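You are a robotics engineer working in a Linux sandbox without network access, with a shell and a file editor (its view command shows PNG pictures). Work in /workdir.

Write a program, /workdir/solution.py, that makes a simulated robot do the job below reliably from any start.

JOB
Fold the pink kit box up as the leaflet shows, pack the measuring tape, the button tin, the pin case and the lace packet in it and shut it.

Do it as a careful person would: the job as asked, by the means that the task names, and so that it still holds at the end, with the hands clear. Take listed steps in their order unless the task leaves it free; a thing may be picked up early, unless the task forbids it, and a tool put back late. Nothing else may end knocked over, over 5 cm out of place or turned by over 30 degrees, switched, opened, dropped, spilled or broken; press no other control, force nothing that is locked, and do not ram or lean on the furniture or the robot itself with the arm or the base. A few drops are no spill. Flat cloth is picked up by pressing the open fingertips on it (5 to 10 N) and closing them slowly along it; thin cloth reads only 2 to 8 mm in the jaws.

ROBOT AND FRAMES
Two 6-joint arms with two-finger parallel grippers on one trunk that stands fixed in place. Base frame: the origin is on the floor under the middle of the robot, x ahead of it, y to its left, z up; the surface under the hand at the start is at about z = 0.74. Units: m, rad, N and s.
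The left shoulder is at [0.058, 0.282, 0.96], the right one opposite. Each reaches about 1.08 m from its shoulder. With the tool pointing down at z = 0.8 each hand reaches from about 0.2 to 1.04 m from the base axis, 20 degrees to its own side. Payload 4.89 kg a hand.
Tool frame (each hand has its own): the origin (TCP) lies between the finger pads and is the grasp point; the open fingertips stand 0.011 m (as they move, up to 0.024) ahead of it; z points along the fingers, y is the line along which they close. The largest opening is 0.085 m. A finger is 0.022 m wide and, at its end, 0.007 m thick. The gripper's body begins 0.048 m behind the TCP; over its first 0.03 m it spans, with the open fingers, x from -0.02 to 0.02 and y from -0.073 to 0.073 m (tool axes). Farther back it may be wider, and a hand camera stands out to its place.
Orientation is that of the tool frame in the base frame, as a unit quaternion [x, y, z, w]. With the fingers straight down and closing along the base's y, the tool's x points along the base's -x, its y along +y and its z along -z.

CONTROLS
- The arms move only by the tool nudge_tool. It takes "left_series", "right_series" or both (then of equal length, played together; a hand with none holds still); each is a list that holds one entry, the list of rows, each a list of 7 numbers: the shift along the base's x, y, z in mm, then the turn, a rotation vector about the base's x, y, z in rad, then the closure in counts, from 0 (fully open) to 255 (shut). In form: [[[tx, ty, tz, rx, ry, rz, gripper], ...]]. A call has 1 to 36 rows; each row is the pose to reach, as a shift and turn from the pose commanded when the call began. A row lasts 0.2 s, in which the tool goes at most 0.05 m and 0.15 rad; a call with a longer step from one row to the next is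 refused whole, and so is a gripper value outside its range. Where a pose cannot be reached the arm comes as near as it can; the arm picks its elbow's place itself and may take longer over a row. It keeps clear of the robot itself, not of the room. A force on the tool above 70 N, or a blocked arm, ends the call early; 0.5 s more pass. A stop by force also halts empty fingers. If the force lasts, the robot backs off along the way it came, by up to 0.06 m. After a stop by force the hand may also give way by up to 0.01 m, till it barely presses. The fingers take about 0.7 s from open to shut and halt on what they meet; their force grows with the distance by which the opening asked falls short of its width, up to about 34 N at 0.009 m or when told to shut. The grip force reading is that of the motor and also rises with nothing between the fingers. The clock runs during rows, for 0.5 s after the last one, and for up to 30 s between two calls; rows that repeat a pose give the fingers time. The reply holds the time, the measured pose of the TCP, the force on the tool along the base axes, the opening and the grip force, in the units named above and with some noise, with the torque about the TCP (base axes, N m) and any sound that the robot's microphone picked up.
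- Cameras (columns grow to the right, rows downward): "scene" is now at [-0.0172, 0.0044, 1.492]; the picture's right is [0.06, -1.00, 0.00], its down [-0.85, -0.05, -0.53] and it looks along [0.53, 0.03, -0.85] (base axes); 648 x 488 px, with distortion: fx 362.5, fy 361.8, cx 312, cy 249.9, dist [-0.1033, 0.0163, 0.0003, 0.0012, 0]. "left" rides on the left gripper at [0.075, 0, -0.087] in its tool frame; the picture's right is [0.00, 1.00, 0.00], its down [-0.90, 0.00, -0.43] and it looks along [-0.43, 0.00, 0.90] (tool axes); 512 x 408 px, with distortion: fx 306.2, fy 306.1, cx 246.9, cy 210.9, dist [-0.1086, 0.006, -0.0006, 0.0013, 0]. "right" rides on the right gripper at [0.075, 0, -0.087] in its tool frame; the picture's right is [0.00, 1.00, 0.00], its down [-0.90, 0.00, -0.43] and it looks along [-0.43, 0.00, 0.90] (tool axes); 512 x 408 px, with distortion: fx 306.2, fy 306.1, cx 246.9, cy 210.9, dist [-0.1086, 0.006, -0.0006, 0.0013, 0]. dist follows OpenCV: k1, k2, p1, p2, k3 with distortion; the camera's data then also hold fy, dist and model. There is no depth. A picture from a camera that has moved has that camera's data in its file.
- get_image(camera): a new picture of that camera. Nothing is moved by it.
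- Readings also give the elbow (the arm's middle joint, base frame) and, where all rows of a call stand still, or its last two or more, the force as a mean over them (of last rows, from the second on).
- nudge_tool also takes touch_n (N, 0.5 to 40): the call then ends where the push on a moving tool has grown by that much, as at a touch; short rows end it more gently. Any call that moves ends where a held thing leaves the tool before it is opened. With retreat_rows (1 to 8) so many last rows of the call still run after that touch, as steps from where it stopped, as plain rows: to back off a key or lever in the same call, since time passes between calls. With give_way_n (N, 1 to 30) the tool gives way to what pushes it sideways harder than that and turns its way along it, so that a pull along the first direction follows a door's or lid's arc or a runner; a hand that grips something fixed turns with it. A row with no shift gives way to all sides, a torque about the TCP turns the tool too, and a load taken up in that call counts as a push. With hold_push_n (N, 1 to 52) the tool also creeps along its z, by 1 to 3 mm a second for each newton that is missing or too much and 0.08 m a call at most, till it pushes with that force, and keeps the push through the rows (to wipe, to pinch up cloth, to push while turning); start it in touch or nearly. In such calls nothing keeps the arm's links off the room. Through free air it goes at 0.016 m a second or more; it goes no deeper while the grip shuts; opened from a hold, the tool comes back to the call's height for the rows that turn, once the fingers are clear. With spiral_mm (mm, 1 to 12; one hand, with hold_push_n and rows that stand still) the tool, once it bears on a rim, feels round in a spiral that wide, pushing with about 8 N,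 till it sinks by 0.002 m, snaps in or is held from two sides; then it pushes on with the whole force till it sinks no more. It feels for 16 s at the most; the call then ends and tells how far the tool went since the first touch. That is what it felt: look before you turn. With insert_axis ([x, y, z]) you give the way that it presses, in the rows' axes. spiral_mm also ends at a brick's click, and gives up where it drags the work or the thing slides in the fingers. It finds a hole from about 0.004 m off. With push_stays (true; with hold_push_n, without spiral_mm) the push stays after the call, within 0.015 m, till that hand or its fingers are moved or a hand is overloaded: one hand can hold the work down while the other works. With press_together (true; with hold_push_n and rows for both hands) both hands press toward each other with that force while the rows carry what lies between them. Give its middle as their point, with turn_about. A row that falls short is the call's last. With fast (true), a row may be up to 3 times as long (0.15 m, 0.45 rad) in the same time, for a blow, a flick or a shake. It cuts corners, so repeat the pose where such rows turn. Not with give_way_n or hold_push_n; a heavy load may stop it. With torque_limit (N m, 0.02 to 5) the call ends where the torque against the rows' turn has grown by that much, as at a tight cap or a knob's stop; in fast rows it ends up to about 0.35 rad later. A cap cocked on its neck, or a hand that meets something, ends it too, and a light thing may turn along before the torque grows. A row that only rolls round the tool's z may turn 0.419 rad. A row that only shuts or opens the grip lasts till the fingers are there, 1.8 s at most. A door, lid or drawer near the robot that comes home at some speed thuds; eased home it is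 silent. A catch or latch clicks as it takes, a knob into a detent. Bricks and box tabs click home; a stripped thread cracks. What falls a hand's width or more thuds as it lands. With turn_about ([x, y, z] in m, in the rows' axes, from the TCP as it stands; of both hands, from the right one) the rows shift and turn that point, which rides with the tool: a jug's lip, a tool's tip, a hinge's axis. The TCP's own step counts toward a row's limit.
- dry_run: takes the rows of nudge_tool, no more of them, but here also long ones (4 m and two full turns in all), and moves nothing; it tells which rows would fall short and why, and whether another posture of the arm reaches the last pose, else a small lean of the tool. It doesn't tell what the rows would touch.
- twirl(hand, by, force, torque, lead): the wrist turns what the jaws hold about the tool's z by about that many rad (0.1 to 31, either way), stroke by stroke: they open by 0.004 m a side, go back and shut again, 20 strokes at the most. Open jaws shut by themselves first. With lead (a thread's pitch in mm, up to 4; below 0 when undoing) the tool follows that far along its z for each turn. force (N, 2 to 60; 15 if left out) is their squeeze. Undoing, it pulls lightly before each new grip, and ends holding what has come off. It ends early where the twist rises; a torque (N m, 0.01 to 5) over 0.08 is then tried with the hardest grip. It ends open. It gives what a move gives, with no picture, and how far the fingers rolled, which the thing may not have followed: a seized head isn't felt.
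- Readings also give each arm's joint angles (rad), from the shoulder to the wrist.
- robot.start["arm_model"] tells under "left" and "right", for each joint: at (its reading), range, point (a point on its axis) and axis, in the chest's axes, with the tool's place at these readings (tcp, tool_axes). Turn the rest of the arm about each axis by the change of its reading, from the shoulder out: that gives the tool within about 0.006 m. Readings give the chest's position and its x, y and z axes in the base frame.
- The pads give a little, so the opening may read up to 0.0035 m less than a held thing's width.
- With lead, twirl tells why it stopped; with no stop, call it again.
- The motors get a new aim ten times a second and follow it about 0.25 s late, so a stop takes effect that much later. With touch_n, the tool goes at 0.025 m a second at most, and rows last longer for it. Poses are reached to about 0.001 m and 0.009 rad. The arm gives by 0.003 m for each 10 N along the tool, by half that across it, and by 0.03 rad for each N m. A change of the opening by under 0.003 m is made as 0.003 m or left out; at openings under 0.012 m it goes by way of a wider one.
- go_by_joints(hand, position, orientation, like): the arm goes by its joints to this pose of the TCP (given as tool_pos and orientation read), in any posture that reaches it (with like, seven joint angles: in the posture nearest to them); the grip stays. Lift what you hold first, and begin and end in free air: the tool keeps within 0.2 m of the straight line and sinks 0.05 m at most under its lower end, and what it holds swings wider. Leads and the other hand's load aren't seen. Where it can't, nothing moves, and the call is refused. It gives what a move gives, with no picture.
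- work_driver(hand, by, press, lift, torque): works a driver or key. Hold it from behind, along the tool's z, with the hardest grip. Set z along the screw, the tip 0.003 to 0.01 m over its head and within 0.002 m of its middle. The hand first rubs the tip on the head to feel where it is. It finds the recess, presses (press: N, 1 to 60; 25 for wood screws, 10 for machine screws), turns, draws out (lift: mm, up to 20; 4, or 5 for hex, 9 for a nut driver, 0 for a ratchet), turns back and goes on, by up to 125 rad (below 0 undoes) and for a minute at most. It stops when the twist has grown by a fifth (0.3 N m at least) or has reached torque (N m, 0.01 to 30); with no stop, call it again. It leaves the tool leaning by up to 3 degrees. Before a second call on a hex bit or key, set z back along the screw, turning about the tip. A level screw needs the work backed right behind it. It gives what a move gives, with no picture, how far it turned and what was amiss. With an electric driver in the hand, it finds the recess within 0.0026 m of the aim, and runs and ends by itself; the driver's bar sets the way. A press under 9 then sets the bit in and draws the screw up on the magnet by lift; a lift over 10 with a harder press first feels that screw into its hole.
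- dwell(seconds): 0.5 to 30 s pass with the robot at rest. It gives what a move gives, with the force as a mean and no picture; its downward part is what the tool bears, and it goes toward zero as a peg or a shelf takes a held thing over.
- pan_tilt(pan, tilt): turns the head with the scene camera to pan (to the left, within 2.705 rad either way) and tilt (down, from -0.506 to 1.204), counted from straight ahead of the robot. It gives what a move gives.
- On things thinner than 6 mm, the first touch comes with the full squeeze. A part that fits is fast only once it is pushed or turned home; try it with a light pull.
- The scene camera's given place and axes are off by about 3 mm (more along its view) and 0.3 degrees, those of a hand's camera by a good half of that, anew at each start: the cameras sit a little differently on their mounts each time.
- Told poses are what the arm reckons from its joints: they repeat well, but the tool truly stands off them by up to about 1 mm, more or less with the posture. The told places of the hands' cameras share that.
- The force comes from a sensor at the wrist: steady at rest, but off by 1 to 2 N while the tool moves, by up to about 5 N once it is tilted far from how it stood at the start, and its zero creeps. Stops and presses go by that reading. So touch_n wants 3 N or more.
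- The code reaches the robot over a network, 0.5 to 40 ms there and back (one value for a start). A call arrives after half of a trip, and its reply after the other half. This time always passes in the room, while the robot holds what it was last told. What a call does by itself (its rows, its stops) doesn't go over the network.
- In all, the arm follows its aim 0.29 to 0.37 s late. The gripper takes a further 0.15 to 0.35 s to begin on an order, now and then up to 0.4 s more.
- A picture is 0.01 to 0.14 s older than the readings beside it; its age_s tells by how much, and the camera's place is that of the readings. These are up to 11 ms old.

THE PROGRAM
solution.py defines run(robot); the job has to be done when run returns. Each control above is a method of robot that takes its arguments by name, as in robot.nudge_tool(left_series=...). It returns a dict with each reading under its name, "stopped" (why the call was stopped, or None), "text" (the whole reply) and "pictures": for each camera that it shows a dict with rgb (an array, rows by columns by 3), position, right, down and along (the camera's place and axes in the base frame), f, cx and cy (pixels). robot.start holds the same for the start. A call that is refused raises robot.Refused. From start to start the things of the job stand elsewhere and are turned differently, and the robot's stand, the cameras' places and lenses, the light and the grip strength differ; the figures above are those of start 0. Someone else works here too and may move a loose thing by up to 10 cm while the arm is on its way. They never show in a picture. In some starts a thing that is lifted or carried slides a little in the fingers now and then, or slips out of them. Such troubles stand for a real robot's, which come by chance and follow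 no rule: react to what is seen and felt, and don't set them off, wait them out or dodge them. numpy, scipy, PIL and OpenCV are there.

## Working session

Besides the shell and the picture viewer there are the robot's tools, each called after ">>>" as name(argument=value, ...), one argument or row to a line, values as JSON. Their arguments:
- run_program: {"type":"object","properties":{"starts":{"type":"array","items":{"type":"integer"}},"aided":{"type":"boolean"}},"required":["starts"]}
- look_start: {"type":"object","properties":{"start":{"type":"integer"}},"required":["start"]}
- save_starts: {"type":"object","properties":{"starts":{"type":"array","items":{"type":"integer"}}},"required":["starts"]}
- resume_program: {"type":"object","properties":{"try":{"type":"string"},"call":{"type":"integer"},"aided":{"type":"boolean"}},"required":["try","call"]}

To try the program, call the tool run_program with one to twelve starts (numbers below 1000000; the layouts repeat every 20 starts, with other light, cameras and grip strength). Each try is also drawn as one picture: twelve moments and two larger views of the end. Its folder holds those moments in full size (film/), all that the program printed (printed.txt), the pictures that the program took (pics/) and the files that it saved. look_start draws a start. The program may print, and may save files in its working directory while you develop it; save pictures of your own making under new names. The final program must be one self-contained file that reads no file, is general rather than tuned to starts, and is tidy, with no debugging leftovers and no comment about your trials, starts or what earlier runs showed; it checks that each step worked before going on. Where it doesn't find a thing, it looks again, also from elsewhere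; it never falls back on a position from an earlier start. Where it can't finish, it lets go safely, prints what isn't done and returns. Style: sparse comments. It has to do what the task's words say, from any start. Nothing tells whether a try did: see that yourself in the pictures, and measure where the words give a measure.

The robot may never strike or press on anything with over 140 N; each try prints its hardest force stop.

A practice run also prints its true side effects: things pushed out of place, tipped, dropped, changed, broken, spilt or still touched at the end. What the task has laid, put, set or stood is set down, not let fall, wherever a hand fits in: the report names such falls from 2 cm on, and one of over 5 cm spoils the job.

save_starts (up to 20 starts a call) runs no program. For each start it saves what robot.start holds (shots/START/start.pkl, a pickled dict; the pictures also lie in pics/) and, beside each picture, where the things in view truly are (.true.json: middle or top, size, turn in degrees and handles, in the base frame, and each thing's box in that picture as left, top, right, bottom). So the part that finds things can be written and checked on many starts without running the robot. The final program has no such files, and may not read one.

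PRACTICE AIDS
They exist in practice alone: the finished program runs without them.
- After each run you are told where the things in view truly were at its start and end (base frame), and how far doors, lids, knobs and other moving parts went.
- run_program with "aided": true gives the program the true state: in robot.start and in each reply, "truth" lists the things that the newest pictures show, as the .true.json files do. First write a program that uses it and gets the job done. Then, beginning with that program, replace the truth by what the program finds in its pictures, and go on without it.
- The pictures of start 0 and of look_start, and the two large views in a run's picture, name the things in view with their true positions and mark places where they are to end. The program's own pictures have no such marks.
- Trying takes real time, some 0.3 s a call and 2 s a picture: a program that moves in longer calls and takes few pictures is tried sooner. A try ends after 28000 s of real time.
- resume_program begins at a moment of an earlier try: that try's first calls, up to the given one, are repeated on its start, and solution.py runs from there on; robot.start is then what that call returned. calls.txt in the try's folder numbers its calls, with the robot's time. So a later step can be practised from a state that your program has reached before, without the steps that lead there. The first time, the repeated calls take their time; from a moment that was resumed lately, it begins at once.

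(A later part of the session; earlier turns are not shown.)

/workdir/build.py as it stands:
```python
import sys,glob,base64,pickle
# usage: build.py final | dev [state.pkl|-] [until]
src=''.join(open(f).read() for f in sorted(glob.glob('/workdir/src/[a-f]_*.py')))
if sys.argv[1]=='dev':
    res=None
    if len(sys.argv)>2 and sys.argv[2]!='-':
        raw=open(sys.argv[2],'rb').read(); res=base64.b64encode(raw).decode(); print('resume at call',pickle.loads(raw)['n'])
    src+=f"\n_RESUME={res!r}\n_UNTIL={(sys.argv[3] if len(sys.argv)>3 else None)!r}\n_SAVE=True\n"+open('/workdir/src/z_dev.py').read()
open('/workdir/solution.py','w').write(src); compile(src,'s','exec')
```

```bash
cd /workdir && cat src/b_vision.py src/c_find.py src/e_plan.py
```

```text
# ---------------------------------------------------------------- seeing

class View:
    """One picture, with its camera's geometry and its colours taken relative to the table's white."""

    def __init__(self, picture):
        self.eye = np.array(picture["position"]) * 1000 - TABLE
        self.axes = np.array([picture["right"], picture["down"], picture["along"]], float)
        self.focal = np.array([picture["f"], picture.get("fy", picture["f"])], float)
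        self.centre = np.array([picture["cx"], picture["cy"]], float)
        self.dist = np.array(picture.get("dist", np.zeros(5)), float)
        rgb = cv2.GaussianBlur(picture["rgb"].astype(np.float32), (0, 0), 0.7) + 4
        self.size = rgb.shape[:2]
        self.rgb = rgb / self.white(rgb)
        red, green, blue = np.moveaxis(self.rgb, -1, 0)
        self.bright = self.rgb.max(-1)
        self.red, self.blue = np.log(red / green), np.log(blue / green)
        self.grey = (abs(self.red) < 0.13) & (abs(self.blue) < 0.16)
        self.dark = self.bright < 0.3
        self.pink = (self.red > 0.17) & (self.red < 0.85) & (self.blue > 0.25 * self.red - 0.12) & ~self.dark

    @staticmethod
    def white(rgb):
        pixels = rgb[::3, ::3].reshape(-1, 3)
        pixels = pixels[(pixels.max(1) < 256) & (pixels[:, 1] > np.percentile(pixels[:, 1], 40))]
        tint = np.log(pixels[:, 0] / pixels[:, 1])
        pixels = pixels[tint < np.percentile(tint[pixels[:, 1] > np.percentile(pixels[:, 1], 80)], 40) + 0.08]
        return np.median(pixels[pixels[:, 1] > np.percentile(pixels[:, 1], 50)], axis=0)

    def remounted(self, mount):
        view = copy.copy(self)
        view.eye, view.axes = self.eye + mount[:3] @ self.axes, cv2.Rodrigues(mount[3:])[0] @ self.axes
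        return view

    def pixel(self, points):
        local = (np.asarray(points, float) - self.eye) @ self.axes.T
        x, y = np.moveaxis(local[..., :2] / np.maximum(local[..., 2:], 1.0), -1, 0)
        k1, k2, p1, p2, k3 = self.dist
        r2 = np.minimum(x * x + y * y, 2.2)
        gain = 1 + k1 * r2 + k2 * r2 ** 2 + k3 * r2 ** 3
        bent = [x * gain + 2 * p1 * x * y + p2 * (r2 + 2 * x * x), y * gain + p1 * (r2 + 2 * y * y) + 2 * p2 * x * y]
        return np.clip(np.stack(bent, -1) * self.focal + self.centre, -3000, 3000)

    def point(self, pixels, height):
        """Where the rays of these pixels reach a height."""
        matrix = np.array([[self.focal[0], 0, self.centre[0]], [0, self.focal[1], self.centre[1]], [0, 0, 1]])
        flat = cv2.undistortPoints(np.asarray(pixels, float).reshape(-1, 1, 2), matrix, self.dist)[:, 0]
        rays = np.c_[flat, np.ones(len(flat))] @ self.axes
        return self.eye + rays * ((height - self.eye[2]) / rays[:, 2:])

    @staticmethod
    def sample(layer, pixels):
        return cv2.remap(layer.astype(np.float32), pixels.astype(np.float32), None, cv2.INTER_LINEAR)

    def overhead(self, layer, centre, reach, cell, height):
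        """A layer as seen from straight above: rows run along x, columns along y. Returns it and its corner."""
        corner = np.asarray(centre[:2], float) - reach
        steps = np.arange(0, 2 * reach + cell / 2, cell)
        x, y = np.meshgrid(corner[0] + steps, corner[1] + steps, indexing="ij")
        return self.sample(layer, self.pixel(np.stack([x, y, np.full_like(x, height)], -1))), corner

    def faces(self, pose, angles):
        """Corners of the face that each panel turns to the camera."""
        return [corners + normal * np.sign(normal @ (self.eye - corners[0])) * CARD / 2
                for corners, normal in folded(pose, angles).values()]

    def silhouette(self, pose, angles):
        polygons = []
        for corners in self.faces(pose, angles):
            between = (corners + np.roll(corners, -1, 0)) / 2
            polygons.append(self.pixel(np.stack([corners, between], 1).reshape(-1, 3)))
        return painted(self.size, polygons)

    def evidence(self):
        """+1 for card, -1 for background, 0 where a black gripper may hide either."""
        return np.where(self.pink, 1, np.where(self.dark, 0, -1)).astype(np.float32)


def painted(size, polygons):
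    mask = np.zeros(size, np.uint8)
    for polygon in polygons:
        cv2.fillPoly(mask, [np.round(polygon * 16).astype(np.int32)], 1, shift=4)
    return mask


def best_match(layer, corner, cell, yaws, template):
    """Pose and score of the best place for template(yaw), a square array centred on the thing."""
    best = (-np.inf, None)
    for yaw in yaws:
        stamp = template(yaw)
        _, score, _, (column, row) = cv2.minMaxLoc(cv2.matchTemplate(layer, stamp, cv2.TM_CCORR))
        if score > best[0]:
            best = score, np.array([*(corner + cell * (np.array([row, column]) + len(stamp) // 2)), yaw])
    return best[1], best[0]


def stamp_of(polygons, reach, cell):
    half = int(reach / cell)
    return painted((2 * half + 1,) * 2, [p[:, ::-1] / cell + half for p in polygons]).astype(np.float32)


def search_box(view, guess, angles, shift, swing):
    """Coarse pose of the box within shift and swing of a guess."""
    cell, reach = 4, 352

    def template(yaw):
        shadows = [(view.eye + (c - view.eye) * view.eye[2] / (view.eye[2] - c[:, 2:]))[:, :2] - guess[:2]
                   for c in view.faces([*guess[:2], yaw], angles)]
        return stamp_of(shadows, reach, cell)

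    layer, corner = view.overhead(view.evidence(), guess, reach + shift, cell, 0)
    return best_match(layer, corner, cell, guess[2] + np.arange(-swing, swing + 1, 2.0), template)[0]


def search_angle(view, pose, angles, name):
    """Coarse angle of one crease; where the picture can't tell, the expected one."""
    evidence, trials = view.evidence(), angles[name] + np.arange(-120, 61, 4.0)
    trials = trials[trials > -4]
    scores = [(evidence * view.silhouette(pose, {**angles, name: a})).sum() - 2 * abs(a - angles[name]) for a in trials]
    return trials[np.argmax(scores)]


def outline_edges(view, pose, angles, span):
    """Samples of the box's outline: their weights on the panels' corners, normals and measured pixels."""
    faces = view.faces(pose, angles)
    corners, weights, along, first = np.vstack(faces), [], [], 0
    for face in faces:
        for i in range(len(face)):
            a, b = first + i, first + (i + 1) % len(face)
            count = int(np.linalg.norm(corners[b] - corners[a]) / 6)
            for share in (np.arange(count) + 0.5) / max(count, 1):
                weights.append(np.zeros(len(corners)))
                weights[-1][[a, b]] = 1 - share, share
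                along.append(unit(corners[b] - corners[a]))
        first += len(face)
    weights = np.array(weights)
    pixels = view.pixel(weights @ corners)
    tangents = view.pixel(weights @ corners + along) - pixels
    normals = tangents[:, ::-1] * [1, -1] / (np.linalg.norm(tangents, axis=1, keepdims=True) + 1e-9)
    mask = view.silhouette(pose, angles)
    sides = view.sample(mask, pixels[:, None] + normals[:, None] * np.array([-3.5, -2, 2, 3.5])[:, None])
    drop = sides[:, :2].mean(1) - sides[:, 2:].mean(1)
    keep = (abs(drop) > 0.9) & np.all((pixels > 8) & (pixels < np.array(view.size[::-1]) - 8), axis=1)
    if not keep.any():
        return weights[keep], normals[keep], pixels[keep]
    weights, pixels, normals = weights[keep], pixels[keep], normals[keep] * np.sign(drop[keep, None])

    steps = np.arange(-span - 3, span + 3.1, 0.5)
    line = pixels[:, None] + normals[:, None] * steps[:, None]
    tint, pink, dark = (view.sample(x, line) for x in (view.rgb[..., 0] - view.rgb[..., 1], view.pink, view.dark))
    valid = (pink[:, :-12] > 0.9) & (pink[:, 12:] < 0.1) & (dark[:, 12:] < 0.1)
    slope = np.maximum(tint[:, :-1] - tint[:, 1:], 0) ** 2
    middle = np.argmax(valid * (tint[:, 4:-8] - tint[:, 8:-4]) / (1 + (steps[6:-6] / span) ** 2), axis=1)
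    window = middle[:, None] + np.arange(2, 10)
    mass = np.take_along_axis(slope, window, 1) + 1e-12
    offset = (mass * (steps[window] + 0.25)).sum(1) / mass.sum(1)
    found = valid.any(1)
    return weights[found], normals[found], (pixels + normals * offset[:, None])[found]


def fit_box(view, pose, angles, slack):
    """Fits pose and the creases in slack (name: how far it may be off) to the outline in the picture.

    Returns pose, angles and the number of outline samples that agree, 6 mm of outline each.
    """
    names = list(slack)
    prior = np.array([*pose, *(angles[name] for name in names)], float)
    spread = np.array([10, 10, 4, *slack.values()], float)
    state, agreeing = prior.copy(), 0

    def unpack(values):
        return values[:3], {**angles, **dict(zip(names, values[3:]))}

    for span, scale in ((9, 4), (6, 2), (4, 1), (3, 0.7)):
        weights, normals, seen = outline_edges(view, *unpack(state), span)
        if len(seen) < 10:
            return pose, angles, 0

        def misses(values):
            return ((view.pixel(weights @ np.vstack(view.faces(*unpack(values)))) - seen) * normals).sum(1)

        miss = misses(state)
        jacobian = np.stack([(misses(state + 0.05 * e) - miss) / 0.05 for e in np.eye(len(state))], 1)
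        step = np.zeros(len(state))
        for _ in range(6):
            trust = 1 / (1 + ((miss + jacobian @ step) / scale) ** 2) ** 2 / 2
            normal = jacobian.T @ (trust[:, None] * jacobian) + np.diag(spread ** -2)
            step = -np.linalg.solve(normal, jacobian.T @ (trust * miss) + (state - prior) / spread ** 2)
        state, agreeing = state + step, int((abs(miss + jacobian @ step) < 1.2).sum())
    return (*unpack(state), agreeing)


def calibrate(views, pose):
    """Corrections (shift, rotation; camera axes) to each hand camera's mount, from views of the flat blank."""
    edges = []
    for _, view in views:
        own, _, agreeing = fit_box(view, pose, {}, {})
        if agreeing < 60 or np.linalg.norm(own[:2] - pose[:2]) > 12:
            return None
        edges.append(outline_edges(view, own, {}, 3))
    spread = np.array([20, 20, 5] + [2, 2, 3, 0.003, 0.003, 0.003] * 2)

    def mounts(state):
        return dict(zip(HANDS, state[3:].reshape(2, 6)))

    def misses(state):
        rows = [state / spread]
        for (hand, view), (weights, normals, seen) in zip(views, edges):
            corrected = view.remounted(mounts(state)[hand])
            pixels = corrected.pixel(weights @ np.vstack(view.faces(pose + state[:3], {})))
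            rows.append(np.arctan(((pixels - seen) * normals).sum(1)) / 2)
        return np.concatenate(rows)

    state = least_squares(misses, np.zeros(15), x_scale=spread).x
    return mounts(state) if np.all(abs(state) < 4 * spread) else None


def find_leaflet(view):
    """Pose of the leaflet's foot, from the two large drawings in its lowest row."""
    mask = cv2.morphologyEx((view.pink & (view.red > 0.25)).astype(np.uint8), cv2.MORPH_CLOSE, np.ones((3, 3)))
    _, _, stats, centres = cv2.connectedComponentsWithStats(mask)
    points = view.point(centres[1:], 37.5)
    areas = stats[1:, 4] * (np.linalg.norm(points - view.eye, axis=1) / view.focal[0]) ** 2
    drawings = points[(areas > 3000) & (areas < 7000) & (points[:, 0] > 450), :2]
    pairs = [(a, b) for a in drawings for b in drawings
             if abs(np.linalg.norm(a - b) - 203) < 16 and a[1] - b[1] > 150]
    if not pairs:
        return None
    a, b = min(pairs, key=lambda pair: pair[0][0] + pair[1][0])
    yaw = np.degrees(np.arctan2(b[0] - a[0], a[1] - b[1])) + 0.8
    return np.array([*placed([*(a + b) / 2, yaw], [(-35, 0)])[0], yaw])


def find_tray(view):
    cell, reach = 4, 192
    slate = view.grey * np.clip((view.blue - view.red - 0.02) / 0.06, 0, 1)
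    shade = view.grey * np.clip(-np.log(view.bright), 0, 0.7) / 0.4
    layer, corner = view.overhead(slate + shade, (520, -150), 420, cell, 8)

    def template(yaw):
        inner, outer = (stamp_of([placed([0, 0, yaw], rectangle(320 + m, 130 + m))], reach, cell) for m in (0, 32))
        return inner / inner.sum() - (outer - inner) / (outer - inner).sum()

    pose, score = best_match(layer, corner, cell, np.arange(-90, 90, 2.0), template)
    return pose if score > 0.5 else None


def find_table_edge(view):
    """Pose of a point on the table's near edge, its x pointing onto the table."""
    layer, corner = view.overhead(np.clip(view.bright, 0.45, 0.75), (300, 0), 400, 4, 0)
    rise = np.roll(layer, -3, 0) - np.roll(layer, 1, 0)
    columns = np.arange(25, 176)
    lines = [(row, yaw) for row in range(50, 150) for yaw in np.arange(-20, 20.1, 0.5)]
    scores = [rise[np.round(row - (columns - 100) * np.tan(np.radians(yaw))).astype(int), columns].mean()
              for row, yaw in lines]
    row, yaw = lines[np.argmax(scores)]
    return np.array([corner[0] + 4 * (row + 1), 0, yaw]) if max(scores) > 0.12 else None


Item = namedtuple("Item", "name width length height round spot colour")
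ITEMS = (
    Item("lace packet", 42, 72, 17, False, (-36, -25), lambda v: (v.red < -0.18) & (v.blue < -0.1)),
    Item("pin case", 40, 62, 18, False, (36, -28), lambda v: (v.red > 0.55) & (v.blue < 0.15) & (v.blue > -0.5)),
    Item("button tin", 48, 48, 20, True, (-35, 41), lambda v: np.clip((v.blue - v.red - 0.2) / 0.3, 0, 1)),
    Item("measuring tape", 50, 50, 17, True, (35, 37), lambda v: (v.blue < -0.6) & (v.red > 0.05) & (v.red < 0.6)),
)


def item_outline(item, margin=0):
    if item.round:
        return (item.width / 2 + margin) * np.transpose(cos_sin(np.arange(0, 360, 15)))
    return rectangle(item.width + 2 * margin, item.length + 2 * margin)


def find_item(view, item, guess, shift, foot=4):
    """Pose of an item within shift of a guess (x runs across its width) and how well it matches, or None."""
    top, colour = item.height + foot, item.colour(view)
    pose = np.array([*guess[:2], 0.0])

    def template(yaw):
        lean = (view.eye[:2] - pose[:2]) * item.height / (view.eye[2] - foot)
        shapes = [placed([0, 0, yaw], item_outline(item, margin)) for margin in (0, 9)]
        hulls = [np.vstack([shape, shape + lean]) for shape in shapes]
        inner, outer = (stamp_of([hull[ConvexHull(hull).vertices]], 76, cell) for hull in hulls)
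        if item.name == "button tin":
            inner -= stamp_of([item_outline(item, -3)], 76, cell)
        return inner / inner.sum() - 1.5 * (outer - inner) / (outer - inner).sum()

    for cell, reach, swing, step in ((3, 3 * int(shift / 3) + 78, 90, 10), (1, 90, 10, 2)):
        layer, corner = view.overhead(colour, pose, reach, cell, top)
        yaws = [0] if item.round else pose[2] + np.arange(-swing, swing + 1, step)
        pose, score = best_match(layer, corner, cell, yaws, template)
    return (pose, score) if score > (0.22 if item.name == "button tin" else 0.45) else (None, score)


# ---------------------------------------------------------------- finding room

# What a step asks of the box's place, as points of the box frame: (point, distance) to keep from the
# left arm's foot, points that a hand must reach before the trunk, points to be free, points on the table.
Need = namedtuple("Need", "aloof ahead free borne")
LEFT_FOOT = np.array([60.0, 420.0])


def side_need(hand, x):
    y = 28 if hand == "left" else -28
    aloof = [((157 * x, y), 285)] if hand == "left" else [((157 * x, y), 265), ((0, 195), 298)]
    return Need(aloof, [(157 * x, y)], [(169 * x, y - 30), (169 * x, y + 30)], [(100 * x, y)])


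def wing_need(x):
    return Need([((146 * x, 230), 285), ((30 * x, 230), 285)], [(146 * x, 230)],
                [(157 * x, 200), (157 * x, 260)], [(100 * x, 200), (100 * x, 260)])


NEEDS = {
    "near side": side_need("left", -1),
    "far side": side_need("left", 1),
    "back ears": Need([((-124, 110), 285), ((-95, 130), 280)], [(-124, 110)], [(140, 110)], [(-91, 80)]),
    "front": Need([((0, 165), 298)], [(-124, -110), (-130, 15)],
                  [(-30, -211), (30, -211), (140, -110), (-140, -110)], [(-91, -81), (0, -182)]),
    "near wing": wing_need(-1),
    "far wing": wing_need(1),
    "flap": Need([((0, 341), 285)], [(0, 341)], [(-30, 352), (30, 352)], [(-60, 300)]),
    "lid": Need([((0, 380), 305), ((0, 250), 290)], [(-130, 0)],
                [(30, 352), (-25, -155), (25, -155)], [(-91, -81), (-91, 81)]),
}


def distance_to(pose, size, points):
    beyond = abs(relative(pose, points)) - np.array(size) / 2
    return np.linalg.norm(np.maximum(beyond, 0), axis=-1) + np.minimum(beyond.max(-1), 0)


def distance_to_item(item, pose, points):
    if item.round:
        return np.linalg.norm(points - pose[:2], axis=-1) - item.width / 2
    return distance_to(pose, (item.width, item.length), points)


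def finger_marks(opening):
    """Points round the two fingertips, closing along x."""
    return np.array([(x * (opening / 2 + depth), y) for x in (-1, 1) for depth in (0, 9) for y in (-11, 0, 11)])


class Room:
    """What stands around the box, and where the box can lie for a step."""

    def __init__(self, leaflet, tray, edge):
        self.leaflet, self.tray, self.edge = leaflet, tray, edge
        self.items, self.packed = {}, set()

    def clearance(self, points):
        easel = np.array([*placed(self.leaflet, [(100, 0)])[0], self.leaflet[2]])
        gaps = [distance_to(easel, (200, 430), points), distance_to(self.tray, (320, 130), points)]
        gaps += [distance_to_item(item, pose, points) for item, pose in self.items.items() if item not in self.packed]
        return np.min(gaps, axis=(0, -1))

    def margin(self, poses, need):
        points, distances = zip(*need.aloof)
        return np.min([(np.linalg.norm(placed(poses, points) - LEFT_FOOT, axis=-1) - distances).min(-1),
                       placed(poses, need.ahead)[..., 0].min(-1) - 215,
                       self.clearance(placed(poses, need.free)) - 7,
                       relative(self.edge, placed(poses, need.borne))[..., 0].min(-1) - 5,
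                       560 - placed(poses, need.free)[..., 1].max(-1)], axis=0)

    def place_for(self, pose, angles, needs):
        """The way (a list of poses) to a place that suits the first need and as many as can be of the next."""
        corners = np.vstack([corners for corners, _ in folded(np.zeros(3), angles).values()])[:, :2]
        hull = corners[ConvexHull(corners).vertices]
        rim = np.vstack([np.linspace(a, b, int(np.linalg.norm(b - a) / 12) + 2)
                         for a, b in zip(hull, np.roll(hull, 1, 0))])
        grid = np.stack(np.meshgrid(np.arange(330, 600, 6.0), np.arange(-20, 240, 6.0), np.arange(-30, 31, 3.0)), -1)
        grid = grid.reshape(-1, 3)
        grid = grid[(self.margin(grid, needs[0]) > 1) & (placed(grid, [(0, 323)])[:, 0, 1] < 510)]
        gaps = self.clearance(placed(grid, rim))
        grid, gaps = grid[gaps > 10], gaps[gaps > 10]
        margins = np.minimum.accumulate([self.margin(grid, need) for need in needs])
        score = (np.where(margins > 1, 20 + np.minimum(margins, 15), 0).sum(0) + np.minimum(gaps, 30) / 2
                 - np.linalg.norm(grid[:, :2] - pose[:2], axis=1) / 25 - abs(grid[:, 2]) / 5)
        least = min(8, self.clearance(placed(pose, rim)) - 1)
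        for goal in grid[np.argsort(-score)[:400]]:
            for via in ((pose + goal) / 2, [goal[0], *pose[1:]], [*goal[:2], pose[2]], [pose[0], *goal[1:]]):
                way = np.vstack([np.linspace(pose, via, 6)[1:], np.linspace(via, goal, 6)[1:]])
                if self.clearance(placed(way, rim)).min() >= least:
                    return way
        return None

    def gap_to_others(self, item, points):
        gaps = [distance_to_item(other, pose, points).min(-1) for other, pose in self.items.items() if other != item]
        return np.min([np.full(points.shape[:-2], 50.0), *gaps], axis=0)

    def grasp_for(self, item, box):
        """Yaw of the closing line, width between the fingers and their clearance, for the best grasp."""
        pose = self.items[item]
        if item.round:
            options = [(box[2] + extra, item.width) for extra in range(-90, 90, 15)]
        else:
            options = [(pose[2], item.width), (pose[2] + 90, item.length)]
        rated = []
        for yaw, width in options:
            yaw = wrapped(yaw + 30, 180) - 30
            marks = placed([*pose[:2], yaw], finger_marks(min(width + 14, WIDEST)))
            gap = min(self.gap_to_others(item, marks), abs(distance_to(box, (180, 152), marks)).min() - 8)
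            rated.append((min(gap, 8) - abs(yaw - box[2]) / 40 - 6 * (width > item.width), yaw, width, gap))
        return max(rated)[1:]

    def spot_for(self, item, box, width):
        """A free spot on the box's floor (box frame) as near as can be to the item's own."""
        length = item.width + item.length - width
        outline = item_outline(item) if item.round else rectangle(width, length)
        outline = np.vstack([outline, (outline + np.roll(outline, 1, 0)) / 2, [(0, 0)], finger_marks(width + 8)])
        reach = 61 - width / 2
        spots = np.stack(np.meshgrid(np.arange(-reach, reach + 1, 2), np.arange(length / 2 - 63, 71 - length / 2)), -1)
        spots = spots.reshape(-1, 2)
        gaps = self.gap_to_others(item, placed(box, spots[:, None] + outline))
        best = np.argmax(10 * np.minimum(gaps, 5) - np.linalg.norm(spots - item.spot, axis=1))
        return spots[best] if gaps[best] > 0 else None
```

```bash
cd /workdir && python build.py dev && nproc && free -g && df -h . | tail -1 && du -sh runs
```

```text
2
               total        used        free      shared  buff/cache   available
Mem:               3           0           3           0           0           3
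Swap:              0           0           0
/dev/vda        252G  1.8G   80G   3% /
322M	runs
```

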